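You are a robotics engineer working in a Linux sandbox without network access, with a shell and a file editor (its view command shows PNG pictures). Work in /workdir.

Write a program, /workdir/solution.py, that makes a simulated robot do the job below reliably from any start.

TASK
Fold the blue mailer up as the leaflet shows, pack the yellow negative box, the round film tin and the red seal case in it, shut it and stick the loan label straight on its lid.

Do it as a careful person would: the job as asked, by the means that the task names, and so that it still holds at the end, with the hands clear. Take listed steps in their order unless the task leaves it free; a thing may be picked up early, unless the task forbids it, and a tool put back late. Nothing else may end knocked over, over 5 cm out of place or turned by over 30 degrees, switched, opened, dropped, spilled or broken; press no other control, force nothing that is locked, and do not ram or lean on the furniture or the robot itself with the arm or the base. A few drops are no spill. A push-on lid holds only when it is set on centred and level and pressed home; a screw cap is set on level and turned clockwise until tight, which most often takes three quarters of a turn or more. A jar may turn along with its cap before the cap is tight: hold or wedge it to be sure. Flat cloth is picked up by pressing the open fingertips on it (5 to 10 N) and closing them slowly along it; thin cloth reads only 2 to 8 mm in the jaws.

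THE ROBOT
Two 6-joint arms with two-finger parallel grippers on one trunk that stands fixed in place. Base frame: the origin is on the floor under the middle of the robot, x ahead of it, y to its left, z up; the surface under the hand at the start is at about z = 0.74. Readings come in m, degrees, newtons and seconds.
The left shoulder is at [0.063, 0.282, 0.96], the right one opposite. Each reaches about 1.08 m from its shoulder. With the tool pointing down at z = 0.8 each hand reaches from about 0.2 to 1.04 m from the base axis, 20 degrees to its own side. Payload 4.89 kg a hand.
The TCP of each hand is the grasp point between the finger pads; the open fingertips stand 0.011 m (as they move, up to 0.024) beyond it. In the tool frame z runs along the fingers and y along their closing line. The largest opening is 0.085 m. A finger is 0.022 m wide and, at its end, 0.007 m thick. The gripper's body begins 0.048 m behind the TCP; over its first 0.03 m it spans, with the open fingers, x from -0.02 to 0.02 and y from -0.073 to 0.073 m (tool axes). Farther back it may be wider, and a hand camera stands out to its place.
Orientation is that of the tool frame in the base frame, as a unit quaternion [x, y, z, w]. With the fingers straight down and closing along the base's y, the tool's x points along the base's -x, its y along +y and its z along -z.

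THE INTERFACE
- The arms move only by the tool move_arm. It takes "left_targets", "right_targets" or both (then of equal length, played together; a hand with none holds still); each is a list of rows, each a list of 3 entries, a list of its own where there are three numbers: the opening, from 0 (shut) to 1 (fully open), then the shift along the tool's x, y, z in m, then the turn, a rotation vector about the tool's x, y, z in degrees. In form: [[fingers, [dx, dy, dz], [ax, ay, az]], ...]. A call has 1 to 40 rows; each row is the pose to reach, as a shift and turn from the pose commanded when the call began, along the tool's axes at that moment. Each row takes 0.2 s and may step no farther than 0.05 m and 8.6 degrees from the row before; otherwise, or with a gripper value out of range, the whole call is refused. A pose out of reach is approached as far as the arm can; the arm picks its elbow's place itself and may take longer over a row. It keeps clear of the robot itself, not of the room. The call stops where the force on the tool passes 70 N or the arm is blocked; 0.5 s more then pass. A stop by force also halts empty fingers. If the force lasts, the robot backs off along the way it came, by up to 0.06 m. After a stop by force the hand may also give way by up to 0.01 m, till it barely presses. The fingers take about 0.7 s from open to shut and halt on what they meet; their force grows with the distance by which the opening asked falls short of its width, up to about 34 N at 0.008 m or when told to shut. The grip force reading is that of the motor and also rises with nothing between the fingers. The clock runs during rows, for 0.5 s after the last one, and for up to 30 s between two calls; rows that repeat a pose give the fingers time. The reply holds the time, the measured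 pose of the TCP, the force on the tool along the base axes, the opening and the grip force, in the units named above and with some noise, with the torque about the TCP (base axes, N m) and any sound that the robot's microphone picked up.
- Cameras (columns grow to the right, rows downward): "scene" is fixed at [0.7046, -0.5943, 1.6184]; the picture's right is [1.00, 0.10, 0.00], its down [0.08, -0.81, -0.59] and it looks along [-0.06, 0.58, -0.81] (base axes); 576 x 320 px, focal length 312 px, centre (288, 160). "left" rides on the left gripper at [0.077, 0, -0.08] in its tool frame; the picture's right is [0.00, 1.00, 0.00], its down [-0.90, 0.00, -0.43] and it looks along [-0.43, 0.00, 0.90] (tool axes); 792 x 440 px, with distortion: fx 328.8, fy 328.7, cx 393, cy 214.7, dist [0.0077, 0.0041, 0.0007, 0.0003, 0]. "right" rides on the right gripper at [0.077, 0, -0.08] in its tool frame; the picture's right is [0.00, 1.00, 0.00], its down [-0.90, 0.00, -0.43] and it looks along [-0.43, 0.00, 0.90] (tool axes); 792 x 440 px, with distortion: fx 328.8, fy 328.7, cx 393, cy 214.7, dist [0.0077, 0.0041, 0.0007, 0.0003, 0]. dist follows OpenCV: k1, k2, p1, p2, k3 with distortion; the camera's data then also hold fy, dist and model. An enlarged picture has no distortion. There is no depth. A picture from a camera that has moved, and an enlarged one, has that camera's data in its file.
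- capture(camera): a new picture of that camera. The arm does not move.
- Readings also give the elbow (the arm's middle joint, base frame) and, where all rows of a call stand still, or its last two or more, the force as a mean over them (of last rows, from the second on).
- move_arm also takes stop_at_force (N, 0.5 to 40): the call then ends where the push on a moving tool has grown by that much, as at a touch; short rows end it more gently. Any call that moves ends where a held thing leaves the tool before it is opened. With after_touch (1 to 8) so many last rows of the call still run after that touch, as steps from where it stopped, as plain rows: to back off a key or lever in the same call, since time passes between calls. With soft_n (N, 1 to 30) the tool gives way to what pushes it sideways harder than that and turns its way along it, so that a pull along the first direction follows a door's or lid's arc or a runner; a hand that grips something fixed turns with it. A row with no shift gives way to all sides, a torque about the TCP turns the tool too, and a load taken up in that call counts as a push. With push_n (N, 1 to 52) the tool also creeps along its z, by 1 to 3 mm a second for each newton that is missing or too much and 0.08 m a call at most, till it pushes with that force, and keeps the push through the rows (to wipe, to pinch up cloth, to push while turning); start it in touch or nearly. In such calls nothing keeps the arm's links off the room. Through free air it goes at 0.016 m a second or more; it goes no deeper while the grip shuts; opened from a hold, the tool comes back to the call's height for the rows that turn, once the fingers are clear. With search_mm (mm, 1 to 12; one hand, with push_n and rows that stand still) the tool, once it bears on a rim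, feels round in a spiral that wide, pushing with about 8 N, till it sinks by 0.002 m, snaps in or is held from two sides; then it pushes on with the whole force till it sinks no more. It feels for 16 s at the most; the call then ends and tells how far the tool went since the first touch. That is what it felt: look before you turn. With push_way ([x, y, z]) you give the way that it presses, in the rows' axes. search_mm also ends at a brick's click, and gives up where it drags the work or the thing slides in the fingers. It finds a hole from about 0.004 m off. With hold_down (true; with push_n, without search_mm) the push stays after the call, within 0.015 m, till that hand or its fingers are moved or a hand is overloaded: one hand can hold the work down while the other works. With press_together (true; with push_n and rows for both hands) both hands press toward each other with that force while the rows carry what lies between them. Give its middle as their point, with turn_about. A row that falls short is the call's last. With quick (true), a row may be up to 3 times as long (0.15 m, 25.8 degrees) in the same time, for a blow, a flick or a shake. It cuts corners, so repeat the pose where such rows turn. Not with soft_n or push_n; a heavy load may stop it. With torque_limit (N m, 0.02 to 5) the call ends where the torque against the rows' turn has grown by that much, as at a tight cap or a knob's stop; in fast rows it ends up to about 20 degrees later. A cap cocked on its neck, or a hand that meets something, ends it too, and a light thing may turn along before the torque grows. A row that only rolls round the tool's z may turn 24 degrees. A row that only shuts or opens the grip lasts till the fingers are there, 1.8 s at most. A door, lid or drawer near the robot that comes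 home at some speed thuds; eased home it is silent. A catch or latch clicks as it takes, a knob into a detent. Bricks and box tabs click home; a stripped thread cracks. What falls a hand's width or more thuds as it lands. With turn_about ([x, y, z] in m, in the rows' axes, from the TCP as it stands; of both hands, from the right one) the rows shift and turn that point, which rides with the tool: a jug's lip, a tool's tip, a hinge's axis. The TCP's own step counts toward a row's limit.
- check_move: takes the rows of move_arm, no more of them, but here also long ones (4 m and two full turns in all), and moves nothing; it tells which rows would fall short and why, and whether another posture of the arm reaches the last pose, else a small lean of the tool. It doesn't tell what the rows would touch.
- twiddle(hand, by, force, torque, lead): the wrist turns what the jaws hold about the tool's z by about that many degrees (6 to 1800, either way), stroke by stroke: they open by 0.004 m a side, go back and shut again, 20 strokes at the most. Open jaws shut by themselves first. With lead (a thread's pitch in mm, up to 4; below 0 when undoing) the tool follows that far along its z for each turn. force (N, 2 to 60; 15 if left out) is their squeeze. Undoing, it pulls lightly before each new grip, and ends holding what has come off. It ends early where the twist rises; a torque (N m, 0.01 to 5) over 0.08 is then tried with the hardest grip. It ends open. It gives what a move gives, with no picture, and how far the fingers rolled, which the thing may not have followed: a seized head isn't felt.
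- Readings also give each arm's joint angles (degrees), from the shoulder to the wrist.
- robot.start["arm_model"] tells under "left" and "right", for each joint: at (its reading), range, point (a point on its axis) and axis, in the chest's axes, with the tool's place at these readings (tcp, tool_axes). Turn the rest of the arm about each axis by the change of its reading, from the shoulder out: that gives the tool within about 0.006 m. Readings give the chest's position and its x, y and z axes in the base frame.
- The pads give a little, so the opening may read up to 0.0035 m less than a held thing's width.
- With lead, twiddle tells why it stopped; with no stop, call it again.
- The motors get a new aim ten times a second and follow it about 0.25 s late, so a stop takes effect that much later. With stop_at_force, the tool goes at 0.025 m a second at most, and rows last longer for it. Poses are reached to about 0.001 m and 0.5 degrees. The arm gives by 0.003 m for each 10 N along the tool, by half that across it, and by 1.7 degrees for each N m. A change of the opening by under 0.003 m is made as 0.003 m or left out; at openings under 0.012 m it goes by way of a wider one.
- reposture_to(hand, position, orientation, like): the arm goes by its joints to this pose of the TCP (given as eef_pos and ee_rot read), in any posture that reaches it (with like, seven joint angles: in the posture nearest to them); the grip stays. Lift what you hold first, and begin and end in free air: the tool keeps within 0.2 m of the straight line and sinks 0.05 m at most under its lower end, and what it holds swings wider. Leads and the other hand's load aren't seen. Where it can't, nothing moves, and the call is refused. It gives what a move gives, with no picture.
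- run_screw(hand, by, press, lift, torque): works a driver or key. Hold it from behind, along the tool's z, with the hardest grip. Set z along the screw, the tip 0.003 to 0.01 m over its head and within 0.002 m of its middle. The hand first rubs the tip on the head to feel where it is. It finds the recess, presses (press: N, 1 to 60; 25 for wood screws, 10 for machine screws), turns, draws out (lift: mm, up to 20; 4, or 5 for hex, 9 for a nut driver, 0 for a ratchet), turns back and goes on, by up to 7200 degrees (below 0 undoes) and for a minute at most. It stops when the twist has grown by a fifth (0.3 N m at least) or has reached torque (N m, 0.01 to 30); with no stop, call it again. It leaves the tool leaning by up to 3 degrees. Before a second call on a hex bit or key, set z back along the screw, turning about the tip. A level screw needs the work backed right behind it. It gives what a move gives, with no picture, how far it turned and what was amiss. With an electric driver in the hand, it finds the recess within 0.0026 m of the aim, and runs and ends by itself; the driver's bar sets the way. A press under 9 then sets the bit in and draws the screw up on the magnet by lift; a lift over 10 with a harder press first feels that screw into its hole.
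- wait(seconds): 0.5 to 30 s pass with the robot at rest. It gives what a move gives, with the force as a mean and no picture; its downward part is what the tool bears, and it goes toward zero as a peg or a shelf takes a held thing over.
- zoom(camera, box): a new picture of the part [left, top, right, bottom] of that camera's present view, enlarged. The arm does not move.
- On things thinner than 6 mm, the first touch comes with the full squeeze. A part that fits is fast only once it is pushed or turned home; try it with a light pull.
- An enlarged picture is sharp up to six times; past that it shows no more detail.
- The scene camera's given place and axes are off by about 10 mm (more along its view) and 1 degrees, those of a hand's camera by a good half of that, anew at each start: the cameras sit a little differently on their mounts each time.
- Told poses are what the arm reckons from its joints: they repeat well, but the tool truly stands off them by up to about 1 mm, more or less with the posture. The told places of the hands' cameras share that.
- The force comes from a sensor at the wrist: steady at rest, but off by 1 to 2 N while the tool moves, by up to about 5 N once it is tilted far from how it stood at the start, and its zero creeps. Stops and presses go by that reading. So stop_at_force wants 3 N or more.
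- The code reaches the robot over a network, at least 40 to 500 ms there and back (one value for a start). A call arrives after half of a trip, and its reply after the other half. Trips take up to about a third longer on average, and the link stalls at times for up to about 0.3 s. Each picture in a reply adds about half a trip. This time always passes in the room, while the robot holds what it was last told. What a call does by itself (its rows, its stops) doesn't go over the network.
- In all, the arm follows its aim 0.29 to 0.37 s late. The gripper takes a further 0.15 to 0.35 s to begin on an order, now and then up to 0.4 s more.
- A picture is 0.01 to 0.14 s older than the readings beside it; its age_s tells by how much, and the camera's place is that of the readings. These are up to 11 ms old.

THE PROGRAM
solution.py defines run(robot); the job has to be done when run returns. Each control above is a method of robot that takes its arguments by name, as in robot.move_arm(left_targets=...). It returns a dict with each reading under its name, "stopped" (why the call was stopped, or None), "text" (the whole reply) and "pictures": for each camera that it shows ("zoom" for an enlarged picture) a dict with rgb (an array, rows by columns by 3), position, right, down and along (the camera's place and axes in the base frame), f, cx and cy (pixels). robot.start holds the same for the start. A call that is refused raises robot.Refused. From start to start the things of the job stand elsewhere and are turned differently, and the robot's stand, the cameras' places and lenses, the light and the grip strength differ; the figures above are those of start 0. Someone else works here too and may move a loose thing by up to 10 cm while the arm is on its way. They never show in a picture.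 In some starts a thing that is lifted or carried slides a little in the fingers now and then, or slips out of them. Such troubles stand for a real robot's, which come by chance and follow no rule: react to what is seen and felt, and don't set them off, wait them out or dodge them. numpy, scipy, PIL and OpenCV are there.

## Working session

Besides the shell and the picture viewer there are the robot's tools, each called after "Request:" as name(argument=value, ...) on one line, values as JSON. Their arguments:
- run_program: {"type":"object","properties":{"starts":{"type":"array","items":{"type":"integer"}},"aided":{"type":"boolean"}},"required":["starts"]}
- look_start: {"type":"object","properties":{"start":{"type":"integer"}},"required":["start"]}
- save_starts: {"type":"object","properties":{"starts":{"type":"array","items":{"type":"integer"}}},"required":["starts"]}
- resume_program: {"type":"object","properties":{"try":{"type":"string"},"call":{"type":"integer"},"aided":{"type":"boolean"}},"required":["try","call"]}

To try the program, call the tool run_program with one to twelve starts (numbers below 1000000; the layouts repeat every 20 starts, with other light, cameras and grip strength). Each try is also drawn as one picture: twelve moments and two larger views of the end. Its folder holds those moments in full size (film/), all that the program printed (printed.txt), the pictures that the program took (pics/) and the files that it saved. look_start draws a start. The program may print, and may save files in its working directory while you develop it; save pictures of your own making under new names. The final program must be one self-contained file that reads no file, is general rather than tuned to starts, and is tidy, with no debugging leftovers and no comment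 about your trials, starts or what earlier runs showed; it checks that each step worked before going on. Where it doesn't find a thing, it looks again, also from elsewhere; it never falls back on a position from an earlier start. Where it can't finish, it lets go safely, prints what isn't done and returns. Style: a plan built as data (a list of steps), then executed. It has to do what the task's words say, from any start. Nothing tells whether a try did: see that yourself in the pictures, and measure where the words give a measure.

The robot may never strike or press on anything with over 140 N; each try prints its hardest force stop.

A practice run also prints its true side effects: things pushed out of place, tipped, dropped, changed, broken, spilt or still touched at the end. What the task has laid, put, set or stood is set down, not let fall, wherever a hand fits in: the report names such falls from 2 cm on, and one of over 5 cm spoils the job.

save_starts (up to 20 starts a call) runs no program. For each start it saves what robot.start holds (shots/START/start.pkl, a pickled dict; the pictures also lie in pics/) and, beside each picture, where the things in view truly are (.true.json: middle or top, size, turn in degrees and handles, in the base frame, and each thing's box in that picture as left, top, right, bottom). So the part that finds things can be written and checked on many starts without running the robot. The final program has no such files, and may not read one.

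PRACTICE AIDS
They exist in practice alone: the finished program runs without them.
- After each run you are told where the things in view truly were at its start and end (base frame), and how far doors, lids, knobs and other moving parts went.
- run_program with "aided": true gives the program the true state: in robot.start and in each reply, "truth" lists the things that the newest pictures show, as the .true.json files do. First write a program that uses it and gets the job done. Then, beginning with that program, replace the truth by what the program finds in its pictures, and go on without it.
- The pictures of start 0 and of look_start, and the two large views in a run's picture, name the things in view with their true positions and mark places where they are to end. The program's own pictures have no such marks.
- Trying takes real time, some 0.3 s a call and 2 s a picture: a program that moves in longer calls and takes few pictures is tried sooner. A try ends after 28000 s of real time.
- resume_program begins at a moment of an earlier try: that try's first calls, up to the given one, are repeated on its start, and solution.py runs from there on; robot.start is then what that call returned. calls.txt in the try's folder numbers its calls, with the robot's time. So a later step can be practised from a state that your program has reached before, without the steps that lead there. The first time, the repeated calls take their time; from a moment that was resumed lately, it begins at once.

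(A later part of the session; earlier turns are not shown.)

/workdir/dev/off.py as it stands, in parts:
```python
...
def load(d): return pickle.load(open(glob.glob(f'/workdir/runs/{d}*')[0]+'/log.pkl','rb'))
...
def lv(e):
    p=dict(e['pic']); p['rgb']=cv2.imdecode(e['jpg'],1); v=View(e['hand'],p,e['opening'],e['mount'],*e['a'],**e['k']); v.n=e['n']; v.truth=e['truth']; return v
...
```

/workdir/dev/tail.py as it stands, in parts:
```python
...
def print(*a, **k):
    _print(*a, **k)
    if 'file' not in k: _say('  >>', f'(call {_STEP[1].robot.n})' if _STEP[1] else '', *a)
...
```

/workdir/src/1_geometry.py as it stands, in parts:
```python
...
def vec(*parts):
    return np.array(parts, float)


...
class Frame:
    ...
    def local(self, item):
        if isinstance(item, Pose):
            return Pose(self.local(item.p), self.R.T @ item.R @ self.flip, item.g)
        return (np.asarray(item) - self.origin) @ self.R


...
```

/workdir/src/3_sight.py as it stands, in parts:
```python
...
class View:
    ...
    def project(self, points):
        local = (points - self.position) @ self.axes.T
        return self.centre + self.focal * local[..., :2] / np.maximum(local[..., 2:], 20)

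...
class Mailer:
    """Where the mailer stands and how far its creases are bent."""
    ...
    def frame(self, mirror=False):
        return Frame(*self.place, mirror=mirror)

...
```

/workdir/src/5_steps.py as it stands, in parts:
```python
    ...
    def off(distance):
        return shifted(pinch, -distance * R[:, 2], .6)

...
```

Request:
run_program(starts=[359,326,329,332], aided=true)

```text
start 359: the program ran to its end; ended at 1202 s after 449 calls; force stops 0; side effects: none; picture: runs/055_start359/film.png
truly, at the start (base frame, m): blue mailer middle [0.661, 0.099, 0.741], turned -98.0 degrees; yellow negative box middle [0.659, 0.569, 0.753], turned 7.0 degrees; blue mailer inside top [0.665, 0.099, 0.743], turned -98.0 degrees; round film tin middle [0.669, 0.489, 0.753], turned 7.0 degrees; red seal case middle [0.679, 0.408, 0.753], turned 7.0 degrees; loan label middle [0.674, -0.244, 0.815], turned -74.0 degrees; blue mailer right wall top middle [0.637, -0.074, 0.741], turned to 0.0 degrees (shut 90.0, open 0.0); blue mailer right inner wall middle [0.632, -0.108, 0.741], turned to 0.0 degrees (shut 90.0, open 0.0); blue mailer right outer wall middle [0.641, -0.039, 0.741], turned to 0.0 degrees (shut 90.0, open 0.0); label feeder middle [0.71, -0.233, 0.777], turned -74.0 degrees; blue mailer right back ear middle [0.733, -0.045, 0.741], turned to 0.0 degrees (shut 90.0, open 0.0); blue mailer right front ear middle [0.552, -0.019, 0.741], turned to -0.0 degrees (shut 90.0, open 0.0); blue mailer right lid wing middle [0.828, -0.046, 0.741], turned to 0.0 degrees (shut 90.0, open 0.0); blue mailer back wall middle [0.753, 0.086, 0.741], turned to 0.0 degrees (shut 90.0, open 0.0); blue mailer front wall middle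 [0.569, 0.112, 0.741], turned to 0.0 degrees (shut 90.0, open 0.0); blue mailer left front ear middle [0.588, 0.243, 0.741], turned to -0.0 degrees (shut 90.0, open 0.0)
truly, at the end (base frame, m): loan label middle [0.643, 0.131, 0.804], turned -92.0 degrees; blue mailer left wall top middle [0.641, 0.251, 0.805], turned to 85.3 degrees (shut 90.0, open 0.0); blue mailer right wall top middle [0.642, 0.041, 0.805], turned to 81.3 degrees (shut 90.0, open 0.0); blue mailer left lid wing middle [0.641, 0.243, 0.779], turned to 91.1 degrees (shut 90.0, open 0.0); blue mailer right lid wing middle [0.643, 0.049, 0.779], turned to 90.9 degrees (shut 90.0, open 0.0); blue mailer left outer wall middle [0.641, 0.255, 0.773], turned to 89.6 degrees (shut 90.0, open 0.0); blue mailer left inner wall middle [0.641, 0.248, 0.774], turned to 94.0 degrees (shut 90.0, open 0.0); blue mailer right outer wall middle [0.642, 0.038, 0.773], turned to 89.6 degrees (shut 90.0, open 0.0); blue mailer right inner wall middle [0.642, 0.045, 0.775], turned to 98.0 degrees (shut 90.0, open 0.0); blue mailer lid middle [0.642, 0.146, 0.802], turned to 91.5 degrees (shut 90.0, open 0.0); blue mailer front wall middle [0.58, 0.146, 0.773], turned to 89.4 degrees (shut 90.0, open 0.0); blue mailer tuck flap middle [0.583, 0.146, 0.772], turned to 88.1 degrees (shut 90.0, open 0.0); blue mailer back wall middle [0.702, 0.147, 0.773], turned to 90.7 degrees (shut 90.0, open 0.0); label feeder middle [0.71, -0.233, 0.777], turned -74.0 degrees; pine loan tray middle [0.669, 0.49, 0.745], turned 7.0 degrees
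truly, parts that move: blue mailer right wall top turns from 90 (shut) to 0 (open) degrees: 0 at the start, -0.8 to 82.5 on the way, 81.3 at the end; blue mailer right inner wall turns from 90 (shut) to 0 (open) degrees: 0 at the start, 0 to 141.1 on the way, 98 at the end; blue mailer right outer wall turns from 90 (shut) to 0 (open) degrees: 0 at the start, 0 to 90.5 on the way, 89.6 at the end; blue mailer right back ear turns from 90 (shut) to 0 (open) degrees: 0 at the start, -32.3 to 167.8 on the way, 89.6 at the end; blue mailer right front ear turns from 90 (shut) to 0 (open) degrees: -0 at the start, -63.9 to 172 on the way, 89.5 at the end; blue mailer right lid wing turns from 90 (shut) to 0 (open) degrees: 0 at the start, 0 to 172 on the way, 90.9 at the end; blue mailer back wall turns from 90 (shut) to 0 (open) degrees: 0 at the start, 0 to 155.3 on the way, 90.7 at the end; blue mailer front wall turns from 90 (shut) to 0 (open) degrees: 0 at the start, 0 to 157.5 on the way, 89.4 at the end
Hitch in "fold the front wall up": the edge has slipped off the finger
Hitch in "fold the front wall up": the edge has slipped off the finger
All done.

start 326: the program ran to its end; ended at 942 s after 415 calls; force stops 0; side effects: none; picture: runs/055_start326/film.png
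truly, at the start (base frame, m): blue mailer middle [0.654, -0.052, 0.741], turned -94.0 degrees; yellow negative box middle [0.72, 0.295, 0.753], turned -90.0 degrees; blue mailer inside top [0.658, -0.052, 0.743], turned -94.0 degrees; round film tin middle [0.639, 0.295, 0.753], turned -90.0 degrees; red seal case middle [0.558, 0.295, 0.753], turned -90.0 degrees; loan label middle [0.679, -0.428, 0.815], turned -93.0 degrees; blue mailer right wall top middle [0.642, -0.226, 0.741], turned to 0.0 degrees (shut 90.0, open 0.0); blue mailer right inner wall middle [0.64, -0.26, 0.741], turned to 0.0 degrees (shut 90.0, open 0.0); blue mailer right outer wall middle [0.645, -0.191, 0.741], turned to 0.0 degrees (shut 90.0, open 0.0); blue mailer right back ear middle [0.737, -0.19, 0.741], turned to 0.0 degrees (shut 90.0, open 0.0); label feeder middle [0.716, -0.43, 0.777], turned -93.0 degrees; blue mailer right front ear middle [0.554, -0.178, 0.741], turned to -0.0 degrees (shut 90.0, open 0.0); pine loan tray middle [0.64, 0.295, 0.745], turned -90.0 degrees; blue mailer right lid wing middle [0.831, -0.184, 0.741], turned to 0.0 degrees (shut 90.0, open 0.0); blue mailer back wall middle [0.747, -0.058, 0.741], turned to 0.0 degrees (shut 90.0, open 0.0); small yellow t-shirt middle [0.899, 0.453, 0.783], its own corners (two of the hem, then the upper outer ends) [[0.836, 0.465, 0.747], [0.915, 0.477, 0.747], [0.922, 0.385, 0.766], [0.843, 0.51, 0.746]], the middle of its top edge [0.99, 0.398, 0.746], 15% lying open
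truly, at the end (base frame, m): blue mailer middle [0.767, -0.164, 0.741], turned -90.0 degrees; yellow negative box middle [0.76, -0.227, 0.751], turned 0.0 degrees; blue mailer inside top [0.771, -0.164, 0.743], turned -90.0 degrees; round film tin middle [0.735, -0.134, 0.751], turned 99.0 degrees; red seal case middle [0.558, 0.295, 0.753], turned -90.0 degrees; loan label middle [0.679, -0.428, 0.815], turned -93.0 degrees; blue mailer right lid wing middle [0.791, -0.285, 0.851], turned to -1.3 degrees (shut 90.0, open 0.0); blue mailer left lid wing middle [0.791, -0.044, 0.851], turned to -1.3 degrees (shut 90.0, open 0.0); blue mailer tuck flap middle [0.727, -0.165, 0.906], turned to 27.8 degrees (shut 90.0, open 0.0); blue mailer right wall top middle [0.768, -0.27, 0.805], turned to 87.0 degrees (shut 90.0, open 0.0); blue mailer left wall top middle [0.767, -0.059, 0.805], turned to 87.1 degrees (shut 90.0, open 0.0); blue mailer lid middle [0.791, -0.164, 0.85], turned to 41.2 degrees (shut 90.0, open 0.0); blue mailer right outer wall middle [0.768, -0.273, 0.773], turned to 89.6 degrees (shut 90.0, open 0.0); blue mailer left outer wall middle [0.767, -0.056, 0.773], turned to 89.6 degrees (shut 90.0, open 0.0); label feeder middle [0.716, -0.43, 0.777], turned -93.0 degrees; blue mailer left inner wall middle [0.767, -0.063, 0.774], turned to 92.2 degrees (shut 90.0, open 0.0)
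truly, parts that move: blue mailer right wall top turns from 90 (shut) to 0 (open) degrees: 0 at the start, -0.7 to 88 on the way, 87 at the end; blue mailer right inner wall turns from 90 (shut) to 0 (open) degrees: 0 at the start, 0 to 140.9 on the way, 92.4 at the end; blue mailer right outer wall turns from 90 (shut) to 0 (open) degrees: 0 at the start, 0 to 90.5 on the way, 89.6 at the end; blue mailer right back ear turns from 90 (shut) to 0 (open) degrees: 0 at the start, -60.1 to 167.6 on the way, 89.5 at the end; blue mailer right front ear turns from 90 (shut) to 0 (open) degrees: -0 at the start, -64.9 to 172 on the way, 89.5 at the end; blue mailer right lid wing turns from 90 (shut) to 0 (open) degrees: 0 at the start, -12.4 to 0 on the way, -1.3 at the end; blue mailer back wall turns from 90 (shut) to 0 (open) degrees: 0 at the start, 0 to 155.4 on the way, 89.1 at the end; blue mailer left inner wall turns from 90 (shut) to 0 (open) degrees: 0 at the start, 0 to 139.5 on the way, 92.2 at the end
Hitch in "pack the yellow negative box": TEST DROP at 10
Hitch in "pack the round film tin": TEST DROP at 160
Hitch in "pack the round film tin": the round film tin is out of sight
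Hitch in "pack the round film tin": a thing is not to be found
Hitch in "pack the round film tin": a thing is not to be found
Not done: pack the round film tin; slide the round film tin to its end; pack the red seal case; fold the right wing in; fold the left wing in; fold the flap in; shut the lid; lay the label on the lid; press the label on

start 329: the program ran to its end; ended at 930 s after 398 calls; force stops 1, the hardest at 76 N; side effects: loan negatives was dropped, not set down; loan seal was dropped, not set down; yellow negative box was let fall 8 cm into its place; red seal case was let fall 5 cm into its place; picture: runs/055_start329/film.png
truly, at the start (base frame, m): blue mailer middle [0.568, -0.066, 0.741], turned -131.0 degrees; yellow negative box middle [0.547, 0.42, 0.753], turned -31.0 degrees; blue mailer inside top [0.571, -0.068, 0.743], turned -131.0 degrees; round film tin middle [0.505, 0.35, 0.753], turned -31.0 degrees; red seal case middle [0.464, 0.281, 0.753], turned -31.0 degrees; loan label middle [0.582, -0.382, 0.815], turned -94.0 degrees; pine loan tray middle [0.506, 0.351, 0.745], turned -31.0 degrees; blue mailer back wall middle [0.638, -0.127, 0.741], turned to -0.0 degrees (shut 90.0, open 0.0); blue mailer right outer wall middle [0.476, -0.171, 0.741], turned to 0.0 degrees (shut 90.0, open 0.0); blue mailer front wall middle [0.499, -0.004, 0.741], turned to 0.0 degrees (shut 90.0, open 0.0); blue mailer right back ear middle [0.55, -0.226, 0.741], turned to 0.0 degrees (shut 90.0, open 0.0); blue mailer right wall top middle [0.453, -0.197, 0.741], turned to 0.0 degrees (shut 90.0, open 0.0); blue mailer right front ear middle [0.412, -0.105, 0.741], turned to -0.0 degrees (shut 90.0, open 0.0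); blue mailer right inner wall middle [0.43, -0.223, 0.741], turned to 0.0 degrees (shut 90.0, open 0.0); blue mailer lid middle [0.707, -0.187, 0.741], turned to 0.0 degrees (shut 90.0, open 0.0); blue mailer left outer wall middle [0.661, 0.04, 0.741], turned to 0.0 degrees (shut 90.0, open 0.0)
truly, at the end (base frame, m): blue mailer middle [0.592, 0.031, 0.741], turned -92.0 degrees; yellow negative box middle [0.588, 0.092, 0.751], turned 1.0 degrees; blue mailer inside top [0.596, 0.031, 0.743], turned -92.0 degrees; round film tin middle [0.505, 0.35, 0.753], turned -31.0 degrees; red seal case middle [0.578, 0.114, 0.783], turned -8.0 degrees; loan label middle [0.582, -0.382, 0.815], turned -94.0 degrees; blue mailer tuck flap middle [0.646, 0.029, 0.95], turned to 24.9 degrees (shut 90.0, open 0.0); blue mailer right lid wing middle [0.652, -0.091, 0.865], turned to 0.0 degrees (shut 90.0, open 0.0); blue mailer left lid wing middle [0.66, 0.149, 0.865], turned to 0.0 degrees (shut 90.0, open 0.0); blue mailer right wall top middle [0.589, -0.074, 0.805], turned to 80.5 degrees (shut 90.0, open 0.0); blue mailer left wall top middle [0.595, 0.136, 0.804], turned to 93.3 degrees (shut 90.0, open 0.0); blue mailer lid middle [0.656, 0.029, 0.864], turned to -1.0 degrees (shut 90.0, open 0.0); blue mailer right outer wall middle [0.589, -0.078, 0.773], turned to 89.6 degrees (shut 90.0, open 0.0); blue mailer right inner wall middle [0.589, -0.07, 0.775], turned to 98.8 degrees (shut 90.0, open 0.0); blue mailer left outer wall middle [0.596, 0.139, 0.773], turned to 89.6 degrees (shut 90.0, open 0.0); blue mailer right front ear middle [0.554, -0.073, 0.772], turned to 89.5 degrees (shut 90.0, open 0.0)
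truly, parts that move: blue mailer back wall turns from 90 (shut) to 0 (open) degrees: -0 at the start, -0 to 155.9 on the way, 89.4 at the end; blue mailer right outer wall turns from 90 (shut) to 0 (open) degrees: 0 at the start, 0 to 90.4 on the way, 89.6 at the end; blue mailer front wall turns from 90 (shut) to 0 (open) degrees: 0 at the start, 0 to 158 on the way, 89.4 at the end; blue mailer right back ear turns from 90 (shut) to 0 (open) degrees: 0 at the start, -61.7 to 167.2 on the way, 89.5 at the end; blue mailer right wall top turns from 90 (shut) to 0 (open) degrees: 0 at the start, -0.6 to 81.7 on the way, 80.5 at the end; blue mailer right front ear turns from 90 (shut) to 0 (open) degrees: -0 at the start, -64.8 to 172 on the way, 89.5 at the end; blue mailer right inner wall turns from 90 (shut) to 0 (open) degrees: 0 at the start, 0 to 141.2 on the way, 98.8 at the end; blue mailer lid turns from 90 (shut) to 0 (open) degrees: 0 at the start, -42.9 to 10.2 on the way, -1 at the end
Hitch in "pack the yellow negative box": TEST DROP at 50
Hitch in "pack the yellow negative box": something is in the way beside the yellow negative box
Hitch in "pack the yellow negative box": something is in the way beside the yellow negative box
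Hitch in "slide the yellow negative box to its end": stopped in row 3 (left hand): the force on the tool passed its limit at 76 N (the readings are from after the stop); the commanded pose is now the measured one
Hitch in "slide the yellow negative box to its end": stopped in row 3 (left hand): the force on the tool changed by as much as was asked; the commanded pose now lies on the row's line, as far along as the tool got
Hitch in "slide the yellow negative box to its end": stopped in row 3 (left hand): the force on the tool changed by as much as was asked; the commanded pose now lies on the row's line, as far along as the tool got
Hitch in "pack the round film tin": something is in the way beside the round film tin
Hitch in "pack the round film tin": something is in the way beside the round film tin
Hitch in "pack the round film tin": something is in the way beside the round film tin
Hitch in "pack the red seal case": TEST DROP at 100
Hitch in "pack the red seal case": a thing is not to be found
Hitch in "pack the red seal case": a thing is not to be found
Hitch in "pack the red seal case": a thing is not to be found
Hitch in "pack the red seal case": a thing is not to be found
Not done: pack the red seal case; fold the right wing in; fold the left wing in; fold the flap in; shut the lid; lay the label on the lid; press the label on

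start 332: the program ran to its end; ended at 1099 s after 422 calls; force stops 0; side effects: none; picture: runs/055_start332/film.png
truly, at the start (base frame, m): blue mailer middle [0.455, 0.009, 0.741], turned -98.0 degrees; yellow negative box middle [0.62, 0.345, 0.753], turned -90.0 degrees; blue mailer inside top [0.459, 0.008, 0.743], turned -98.0 degrees; round film tin middle [0.539, 0.345, 0.753], turned -90.0 degrees; red seal case middle [0.458, 0.345, 0.753], turned -90.0 degrees; loan label middle [0.564, -0.357, 0.815], turned -93.0 degrees; blue mailer right lid wing middle [0.623, -0.136, 0.741], turned to 0.0 degrees (shut 90.0, open 0.0); pine loan tray middle [0.54, 0.345, 0.745], turned -90.0 degrees; blue mailer tuck flap middle [0.725, -0.028, 0.741], turned to -0.0 degrees (shut 90.0, open 0.0); blue mailer lid middle [0.638, -0.016, 0.741], turned to 0.0 degrees (shut 90.0, open 0.0); blue mailer right back ear middle [0.528, -0.135, 0.741], turned to 0.0 degrees (shut 90.0, open 0.0); small yellow t-shirt middle [0.798, 0.503, 0.783], its own corners (two of the hem, then the upper outer ends) [[0.736, 0.515, 0.747], [0.815, 0.528, 0.747], [0.822, 0.435, 0.766], [0.743, 0.56, 0.746]], the middle of its top edge [0.889, 0.449, 0.746], 15% lying open; small linen hamper middle [0.795, 0.502, 0.785], turned -90.0 degrees; label feeder middle [0.601, -0.359, 0.777], turned -93.0 degrees; blue mailer back wall middle [0.547, -0.004, 0.741], turned to 0.0 degrees (shut 90.0, open 0.0); mailer leaflet middle [0.974, -0.121, 0.873], turned -92.0 degrees
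truly, at the end (base frame, m): loan label middle [0.584, 0.013, 0.804], turned -91.0 degrees; blue mailer right wall top middle [0.584, -0.075, 0.805], turned to 82.4 degrees (shut 90.0, open 0.0); blue mailer left wall top middle [0.585, 0.136, 0.805], turned to 85.3 degrees (shut 90.0, open 0.0); blue mailer right lid wing middle [0.584, -0.066, 0.779], turned to 91.1 degrees (shut 90.0, open 0.0); blue mailer left lid wing middle [0.586, 0.127, 0.779], turned to 90.7 degrees (shut 90.0, open 0.0); blue mailer right outer wall middle [0.583, -0.078, 0.773], turned to 89.6 degrees (shut 90.0, open 0.0); blue mailer right inner wall middle [0.584, -0.071, 0.774], turned to 96.9 degrees (shut 90.0, open 0.0); blue mailer left outer wall middle [0.585, 0.139, 0.773], turned to 89.6 degrees (shut 90.0, open 0.0); blue mailer left inner wall middle [0.585, 0.132, 0.774], turned to 94.1 degrees (shut 90.0, open 0.0); blue mailer lid middle [0.585, 0.03, 0.802], turned to 91.5 degrees (shut 90.0, open 0.0); blue mailer front wall middle [0.522, 0.031, 0.773], turned to 89.4 degrees (shut 90.0, open 0.0); blue mailer tuck flap middle [0.526, 0.031, 0.772], turned to 88.1 degrees (shut 90.0, open 0.0); blue mailer back wall middle [0.645, 0.03, 0.773], turned to 90.7 degrees (shut 90.0, open 0.0); pine loan tray middle [0.539, 0.345, 0.745], turned -90.0 degrees; label feeder middle [0.601, -0.359, 0.777], turned -93.0 degrees
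truly, parts that move: blue mailer right lid wing turns from 90 (shut) to 0 (open) degrees: 0 at the start, 0 to 172 on the way, 91.1 at the end; blue mailer tuck flap turns from 90 (shut) to 0 (open) degrees: -0 at the start, -0 to 110.2 on the way, 88.1 at the end; blue mailer lid turns from 90 (shut) to 0 (open) degrees: 0 at the start, -43.4 to 91.5 on the way, 91.5 at the end; blue mailer right back ear turns from 90 (shut) to 0 (open) degrees: 0 at the start, -33.2 to 168.4 on the way, 89.6 at the end; blue mailer back wall turns from 90 (shut) to 0 (open) degrees: 0 at the start, 0 to 155.7 on the way, 90.7 at the end; blue mailer left lid wing turns from 90 (shut) to 0 (open) degrees: 0 at the start, 0 to 172 on the way, 90.7 at the end; blue mailer left back ear turns from 90 (shut) to 0 (open) degrees: 0 at the start, -61.2 to 169.4 on the way, 89.6 at the end; blue mailer left inner wall turns from 90 (shut) to 0 (open) degrees: 0 at the start, 0 to 139.4 on the way, 94.1 at the end
Hitch in "pack the round film tin": left hand out of reach, approached as far as the arm can: row 4 (row 4: joint 3 at its end (1 is at the shoulder); short by 0.014 m and 0.0 degrees)
All done.
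```

```bash
cd /workdir; for d in runs/055*; do echo == $d; grep -v '^  track' $d/log.txt | cut -c1-190 | grep -v "heard: click"; done
```

```text
== runs/055_start326
[0] call 0 t=0 find the mailer, the tray and the label
[1] call 17 t=23 fold the back wall up
[2] call 56 t=135 fold the front wall up
[3] call 78 t=203 fold the right ears in
    call 83  [] {'left': [-8, 3, 32]} [0.0]
[4] call 95 t=261 fold the left ears in
[5] call 112 t=321 stand the front and back walls upright
[6] call 131 t=379 roll the left wall in
    call 152  [] {'left': [-3, 6, 40]} [9.7]
[7] call 159 t=451 roll the right wall in
[8] call 186 t=519 pack the yellow negative box
    call 199  ['heard: thud'] {'left': [1, 0, 0]} [55.1]
  >> (call 199) Hitch in "pack the yellow negative box": TEST DROP at 10
[9] call 220 t=596 slide the yellow negative box to its end
[10] call 228 t=616 pack the round film tin
    call 241  ['heard: thud'] {'left': [0, 1, 0]} [62.6]
  >> (call 241) Hitch in "pack the round film tin": TEST DROP at 160
  >> (call 286) Hitch in "pack the round film tin": the round film tin is out of sight
  >> (call 350) Hitch in "pack the round film tin": a thing is not to be found
  >> (call 412) Hitch in "pack the round film tin": a thing is not to be found
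  >> (call 415) Not done: pack the round film tin; slide the round film tin to its end; pack the red seal case; fold the right wing in; fold the left wing in; fold the flap in; shut the lid;
end call 415 t=941 cpu=109
== runs/055_start329
[0] call 0 t=0 find the mailer, the tray and the label
[1] call 17 t=25 fold the back wall up
[2] call 56 t=141 fold the front wall up
[3] call 78 t=210 fold the right ears in
[4] call 106 t=289 fold the left ears in
[5] call 123 t=351 stand the front and back walls upright
[6] call 142 t=410 roll the left wall in
[7] call 169 t=484 roll the right wall in
[8] call 207 t=577 pack the yellow negative box
  >> (call 220) Hitch in "pack the yellow negative box": TEST DROP at 50
  >> (call 228) Hitch in "pack the yellow negative box": something is in the way beside the yellow negative box
  >> (call 236) Hitch in "pack the yellow negative box": something is in the way beside the yellow negative box
[9] call 240 t=648 slide the yellow negative box to its end
    call 242  [] {'left': [-11, 0, 59]} [0.0]
    call 243 stopped in row 3 (left hand): the force on the tool passed its limit at 76 N (the readings are from after the stop); the commanded pose is now the measured one [] {'left': [0, 0
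  >> (call 243) Hitch in "slide the yellow negative box to its end": stopped in row 3 (left hand): the force on the tool passed its limit at 76 N (the readings are from after the stop); the 
    call 249  [] {'left': [-7, 4, 57]} [0.0]
  >> (call 250) Hitch in "slide the yellow negative box to its end": stopped in row 3 (left hand): the force on the tool changed by as much as was asked; the commanded pose now lies on the r
  >> (call 257) Hitch in "slide the yellow negative box to its end": stopped in row 3 (left hand): the force on the tool changed by as much as was asked; the commanded pose now lies on the r
[10] call 261 t=697 pack the round film tin
  >> (call 269) Hitch in "pack the round film tin": something is in the way beside the round film tin
  >> (call 281) Hitch in "pack the round film tin": something is in the way beside the round film tin
  >> (call 293) Hitch in "pack the round film tin": something is in the way beside the round film tin
[11] call 297 t=756 slide the round film tin to its end
[12] call 321 t=812 pack the red seal case
  >> (call 334) Hitch in "pack the red seal case": TEST DROP at 100
  >> (call 350) Hitch in "pack the red seal case": a thing is not to be found
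  >> (call 365) Hitch in "pack the red seal case": a thing is not to be found
  >> (call 380) Hitch in "pack the red seal case": a thing is not to be found
  >> (call 395) Hitch in "pack the red seal case": a thing is not to be found
  >> (call 398) Not done: pack the red seal case; fold the right wing in; fold the left wing in; fold the flap in; shut the lid; lay the label on the lid; press the label on
end call 398 t=929 cpu=89
== runs/055_start332
[0] call 0 t=0 find the mailer, the tray and the label
[1] call 17 t=27 fold the back wall up
[2] call 67 t=170 fold the front wall up
[3] call 89 t=242 fold the right ears in
[4] call 106 t=304 fold the left ears in
[5] call 123 t=365 stand the front and back walls upright
[6] call 142 t=427 roll the left wall in
[7] call 169 t=498 roll the right wall in
[8] call 207 t=594 pack the yellow negative box
[9] call 228 t=644 slide the yellow negative box to its end
[10] call 236 t=665 pack the round film tin
    call 264 left hand out of reach, approached as far as the arm can: row 4 (row 4: joint 3 at its end (1 is at the shoulder); short by 0.014 m and 0.0 degrees) [] {'left': [-1, 0, 1]} [85.
  >> (call 264) Hitch in "pack the round film tin": left hand out of reach, approached as far as the arm can: row 4 (row 4: joint 3 at its end (1 is at the shoulder); short by 0.014 m and 0.
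[11] call 267 t=723 slide the round film tin to its end
[12] call 275 t=742 pack the red seal case
[13] call 296 t=788 fold the right wing in
[14] call 310 t=826 fold the left wing in
[15] call 324 t=865 fold the flap in
[16] call 338 t=906 shut the lid
[17] call 352 t=944 lay the label on the lid
[18] call 405 t=1021 press the label on
  >> (call 422) All done.
end call 422 t=1098 cpu=94
== runs/055_start359
[0] call 0 t=0 find the mailer, the tray and the label
[1] call 17 t=28 fold the back wall up
[2] call 56 t=143 fold the front wall up
  >> (call 68) Hitch in "fold the front wall up": the edge has slipped off the finger
  >> (call 85) Hitch in "fold the front wall up": the edge has slipped off the finger
[3] call 112 t=328 fold the right ears in
[4] call 129 t=390 fold the left ears in
[5] call 146 t=452 stand the front and back walls upright
[6] call 165 t=511 roll the left wall in
    call 197  [] {'left': [-4, 3, 38]} [9.2]
[7] call 204 t=608 roll the right wall in
    call 238  [] {'right': [-1, -7, 39]} [9.2]
[8] call 245 t=710 pack the yellow negative box
[9] call 266 t=759 slide the yellow negative box to its end
[10] call 274 t=780 pack the round film tin
[11] call 295 t=824 slide the round film tin to its end
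[12] call 303 t=844 pack the red seal case
[13] call 324 t=888 fold the right wing in
[14] call 338 t=927 fold the left wing in
[15] call 352 t=966 fold the flap in
[16] call 366 t=1008 shut the lid
[17] call 380 t=1046 lay the label on the lid
[18] call 432 t=1124 press the label on
  >> (call 449) All done.
end call 449 t=1201 cpu=94
```

View /workdir/runs/055_start326/film.png

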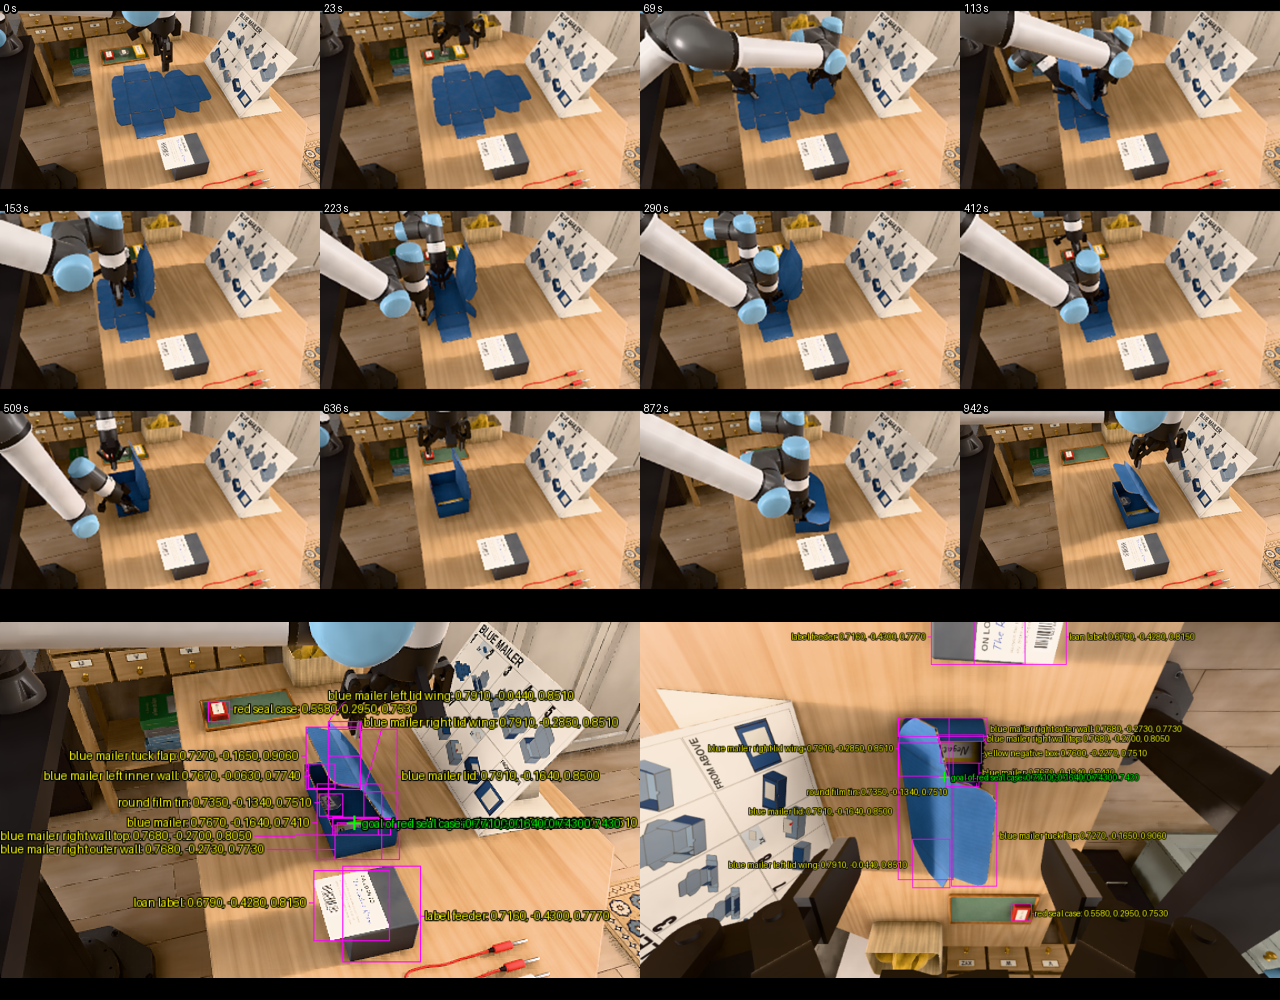

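```bash
cd /workdir; sed -n '/^\[8\]/,$p' runs/055_start326/log.txt | cut -c1-220; cat dev/show.py; cat dev/off.py
```

```text
[8] call 186 t=519 pack the yellow negative box
    call 199  ['heard: thud'] {'left': [1, 0, 0]} [55.1]
  >> (call 199) Hitch in "pack the yellow negative box": TEST DROP at 10
  track [202, 203] fit 0.88 0.7s x=596 y=-48 yaw=2 Rtop=90(82!) Rinner=90(97!)
  track [212] fit 0.82 0.4s x=596 y=-48(-50!) yaw=2 Rtop=90(82!) Rinner=90(97!)
  track [219, 220] fit 0.88 0.7s x=596 y=-48 yaw=2 Rtop=90(82!) Rinner=90(97!)
[9] call 220 t=596 slide the yellow negative box to its end
  track [227, 228] fit 0.92 0.9s x=596 y=-53 yaw=2 Rtop=90(82!) Rinner=90(97!)
[10] call 228 t=616 pack the round film tin
    call 241  ['heard: thud'] {'left': [0, 1, 0]} [62.6]
  >> (call 241) Hitch in "pack the round film tin": TEST DROP at 160
  track [244, 245] fit 0.89 1.1s x=596 y=-53 yaw=2 Rtop=90(82!) Rinner=90(97!)
  track [262] fit 0.89 0.7s x=596 y=-53(-55!) yaw=2
  track [269, 270] fit 0.89 1.1s x=596 y=-53 yaw=2 Rtop=90(82!) Rinner=90(97!)
  >> (call 286) Hitch in "pack the round film tin": the round film tin is out of sight
  track [290, 291] fit 0.12 5.5s x=598(610!) y=-39 yaw=-9(-20!) lid=17(26!) flap=69(33!) Louter=88 Router=94 Rtop=90(82!) Rwing=-6(-1!)
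  track [293, 294] fit 0.82 2.9s x=611 y=-40 yaw=-20 lid=26 flap=33 Router=90 Rtop=90(82!) Rinner=90(97!) Rwing=-2
  track [304, 305] fit 0.84 6.7s x=676 y=-37 yaw=2 lid=30 Rtop=90(82!)
  track [315, 316] fit 0.91 1.8s x=658 y=-30 yaw=4 lid=39 Rtop=90(82!) Rinner=90(97!)
  track [326, 327] fit 0.93 2.4s x=661 y=-28 yaw=2 Rtop=90(83!)
  track [337, 338] fit 0.90 2.2s x=691 y=-29 yaw=0 flap=28 Rtop=90(85!) Rinner=90(94!)
  >> (call 350) Hitch in "pack the round film tin": a thing is not to be found
  track [352, 353] fit 0.94 0.9s x=691 y=-29 yaw=0 Rtop=90(85!) Rinner=90(94!)
  track [363, 364] fit 0.71 5.4s x=741 y=-28 yaw=0 flap=23 Rtop=90(86!)
  track [374, 375] fit 0.83 2.2s x=737 y=-182 yaw=-10 front=84(90!) lid=43 Rtop=90(86!)
  track [377, 378] fit 0.87 2.2s x=737 y=-183 yaw=-10 front=90 Rtop=90(86!)
  track [388, 389] fit 0.85 2.4s x=726 y=-163 yaw=0 flap=31
  track [399, 400] fit 0.84 3.8s x=769 y=-163 yaw=1 flap=28
  >> (call 412) Hitch in "pack the round film tin": a thing is not to be found
  track [414, 415] fit 0.92 0.8s x=768 y=-164 yaw=1
  >> (call 415) Not done: pack the round film tin; slide the round film tin to its end; pack the red seal case; fold the right wing in; fold the left wing in; fold the flap in; shut the lid; lay the label on the lid; pre
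end call 415 t=941 cpu=109
"""show.py RUN_START from to : plays in the mailer frame"""
exec(open('/workdir/dev/off.py').read())
L=load(sys.argv[1]); a,b=int(sys.argv[2]),int(sys.argv[3])
LAST={}
short=lambda n:n.replace('blue mailer ', '').replace('right ', 'R').replace('left ', 'L').replace('wall top', 'top').replace(' wall', '').replace('lid wing', 'wing').replace('tuck ', '')
for e in L:
    if e['kind']=='play' and a<=e['n'][1]<=b:
        F=Frame(*e['mailer'][0]); t=e['text']
        g=lambda k:re.search(k+r'[^\[\d-]*(\[[^\]]*\]|[-\d.]+)',t)
        out=f"{e['n'][1]} t={g('clock').group(1)} "
        for h in e['paths']:
            A=F.local(Pose(*e['paths'][h][-1])); M=F.local(Pose(*e['measured'][h]))
            tip=lambda P:P.p+P.R[:,2]*tip_length(P.g)
            f=np.array(json.loads(g(h+'_wrist_force').group(1)))@F.R
            out+=f"| {h[0]} aim {tip(A)} g{A.g*85:.0f} off {M.p-A.p} F {f} w {1000*float(g(h+'_width').group(1)):.1f} "
        if e.get('truth'):
            TT={t['name']:t for t in e['truth']}; now={short(n):round(t['now']) for n,t in TT.items() if 'now' in t and n.startswith('blue')}
            for n,t in TT.items():
                if n in('blue mailer','loan label','yellow negative box','round film tin','red seal case'): now[n.split()[-1]]=tuple(np.r_[F.local(1000*vec(*t['centre'])),wrap(t['yaw']-F.yaw+90*(n[0]=='b'),180)].round().astype(int).tolist())
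            ch={k:v for k,v in now.items() if k not in LAST or abs(np.array(v)-LAST[k]).max()>1}; LAST.update(ch); out+=' '.join(f'{k}={v}' for k,v in ch.items()).replace(', ',',')
        print(out, (e['why'] or '')[:25], [l for l in e['text'].splitlines() if 'heard' in l] or '')
import sys, glob, json, pickle, time
exec(''.join(open(f).read() for f in sorted(glob.glob('/workdir/src/[1-6]_*.py'))))
np.set_printoptions(precision=1,suppress=True,linewidth=200)
def load(d): return pickle.load(open(glob.glob(f'/workdir/runs/{d}*')[0]+'/log.pkl','rb'))
M6={'left': vec(4.3, 0.6, 0.8, 0.1, 0.6, 0.1), 'right': vec( -6.5,  -0.2, -18.1,   0.6,   0.3,   0.3)}
def pv(run,name,opening=1,holding=False,mounts=M6):
    f=glob.glob(f'/workdir/runs/{run}*/pics/{name}*.png')[0]; p=json.load(open(f[:-4]+'.json')); p['rgb']=cv2.imread(f)[...,::-1]
    hand='left' if 'left' in f else 'right'
    return View(hand,p,opening,mounts[hand],holding)
def lv(e):
    p=dict(e['pic']); p['rgb']=cv2.imdecode(e['jpg'],1); v=View(e['hand'],p,e['opening'],e['mount'],*e['a'],**e['k']); v.n=e['n']; v.truth=e['truth']; return v
def overlay(view,solids,marks=()):
    im=np.ascontiguousarray(np.uint8(view.rgb)[...,::-1])
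    for prism,R,t in solids:
        px=np.int32(view.project(prism.corners[:prism.sides]@R.T+t)*8); cv2.polylines(im,[px],True,(0,255,255),1,cv2.LINE_AA,3)
    return im
def fr(f): return f and (f.origin.round(1).tolist(),round(float(f.yaw),1))
```

```bash
cd /workdir; cat > /tmp/v.py <<'EOF'
exec(open('/workdir/dev/off.py').read())
ims=[]
for run,ns in (('055_start326',(269,270)),('055_start332',(256,257,266,267))):
    L=load(run)
    for e in L:
        if e['kind']=='view' and e['n'] in ns:
            v=lv(e); m=Mailer(*e['state']['mailer']); c=v.project(m.frame()(vec(0,0,30))).astype(int)
            im=np.uint8(v.rgb)[max(0,c[1]-90):c[1]+90,max(0,c[0]-105):c[0]+105,::-1]
            im=cv2.resize(im,(630,540),interpolation=cv2.INTER_CUBIC); cv2.putText(im,f'{run} {e["n"]} {e["hand"]}',(5,20),0,.6,(0,255,255),2); ims.append(im)
            T={t['name']:t for t in e['truth']}
            if 'round film tin' in T: print(run,e['n'],m.frame().local(1000*vec(*T['round film tin']['centre'])),T['round film tin']['yaw'])
cv2.imwrite('/workdir/view/a.png',np.vstack([np.hstack(ims[k:k+2]) for k in range(0,len(ims),2)]))
EOF
python3 /tmp/v.py; sed -n '/^\[10\]/,/^\[12\]/p' runs/055_start332/log.txt | cut -c1-200
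```

```text
055_start326 269 [24.3 29.7 11. ] 95.0
055_start326 270 [24.3 29.7 11. ] 95.0
055_start332 256 [26.3 30.4 11. ] 0.0
055_start332 257 [26.3 30.4 11. ] 0.0
055_start332 266 [26.4 30.9 11. ] 0.0
055_start332 267 [26.4 30.9 11. ] 0.0
[10] call 236 t=665 pack the round film tin
  track [249] fit 0.85 0.7s x=582 y=31 yaw=-1 Ltop=90(85!)
  track [256, 257] fit 0.92 0.7s x=582 y=30 yaw=-1 Ltop=90(85!) Rtop=90(82!) Rinner=90(97!)
    call 264 left hand out of reach, approached as far as the arm can: row 4 (row 4: joint 3 at its end (1 is at the shoulder); short by 0.014 m and 0.0 degrees) [] {'left': [-1, 0, 1]} [85.3]
  >> (call 264) Hitch in "pack the round film tin": left hand out of reach, approached as far as the arm can: row 4 (row 4: joint 3 at its end (1 is at the shoulder); short by 0.014 m and 0.0 degrees)
  track [266, 267] fit 0.92 0.7s x=582 y=31 yaw=-1 Ltop=90(85!) Rtop=90(82!) Rinner=90(97!)
[11] call 267 t=723 slide the round film tin to its end
  track [274, 275] fit 0.91 1.0s x=582 y=31 yaw=-1 Ltop=90(85!) Rtop=90(82!) Rinner=90(97!)
[12] call 275 t=742 pack the red seal case
```

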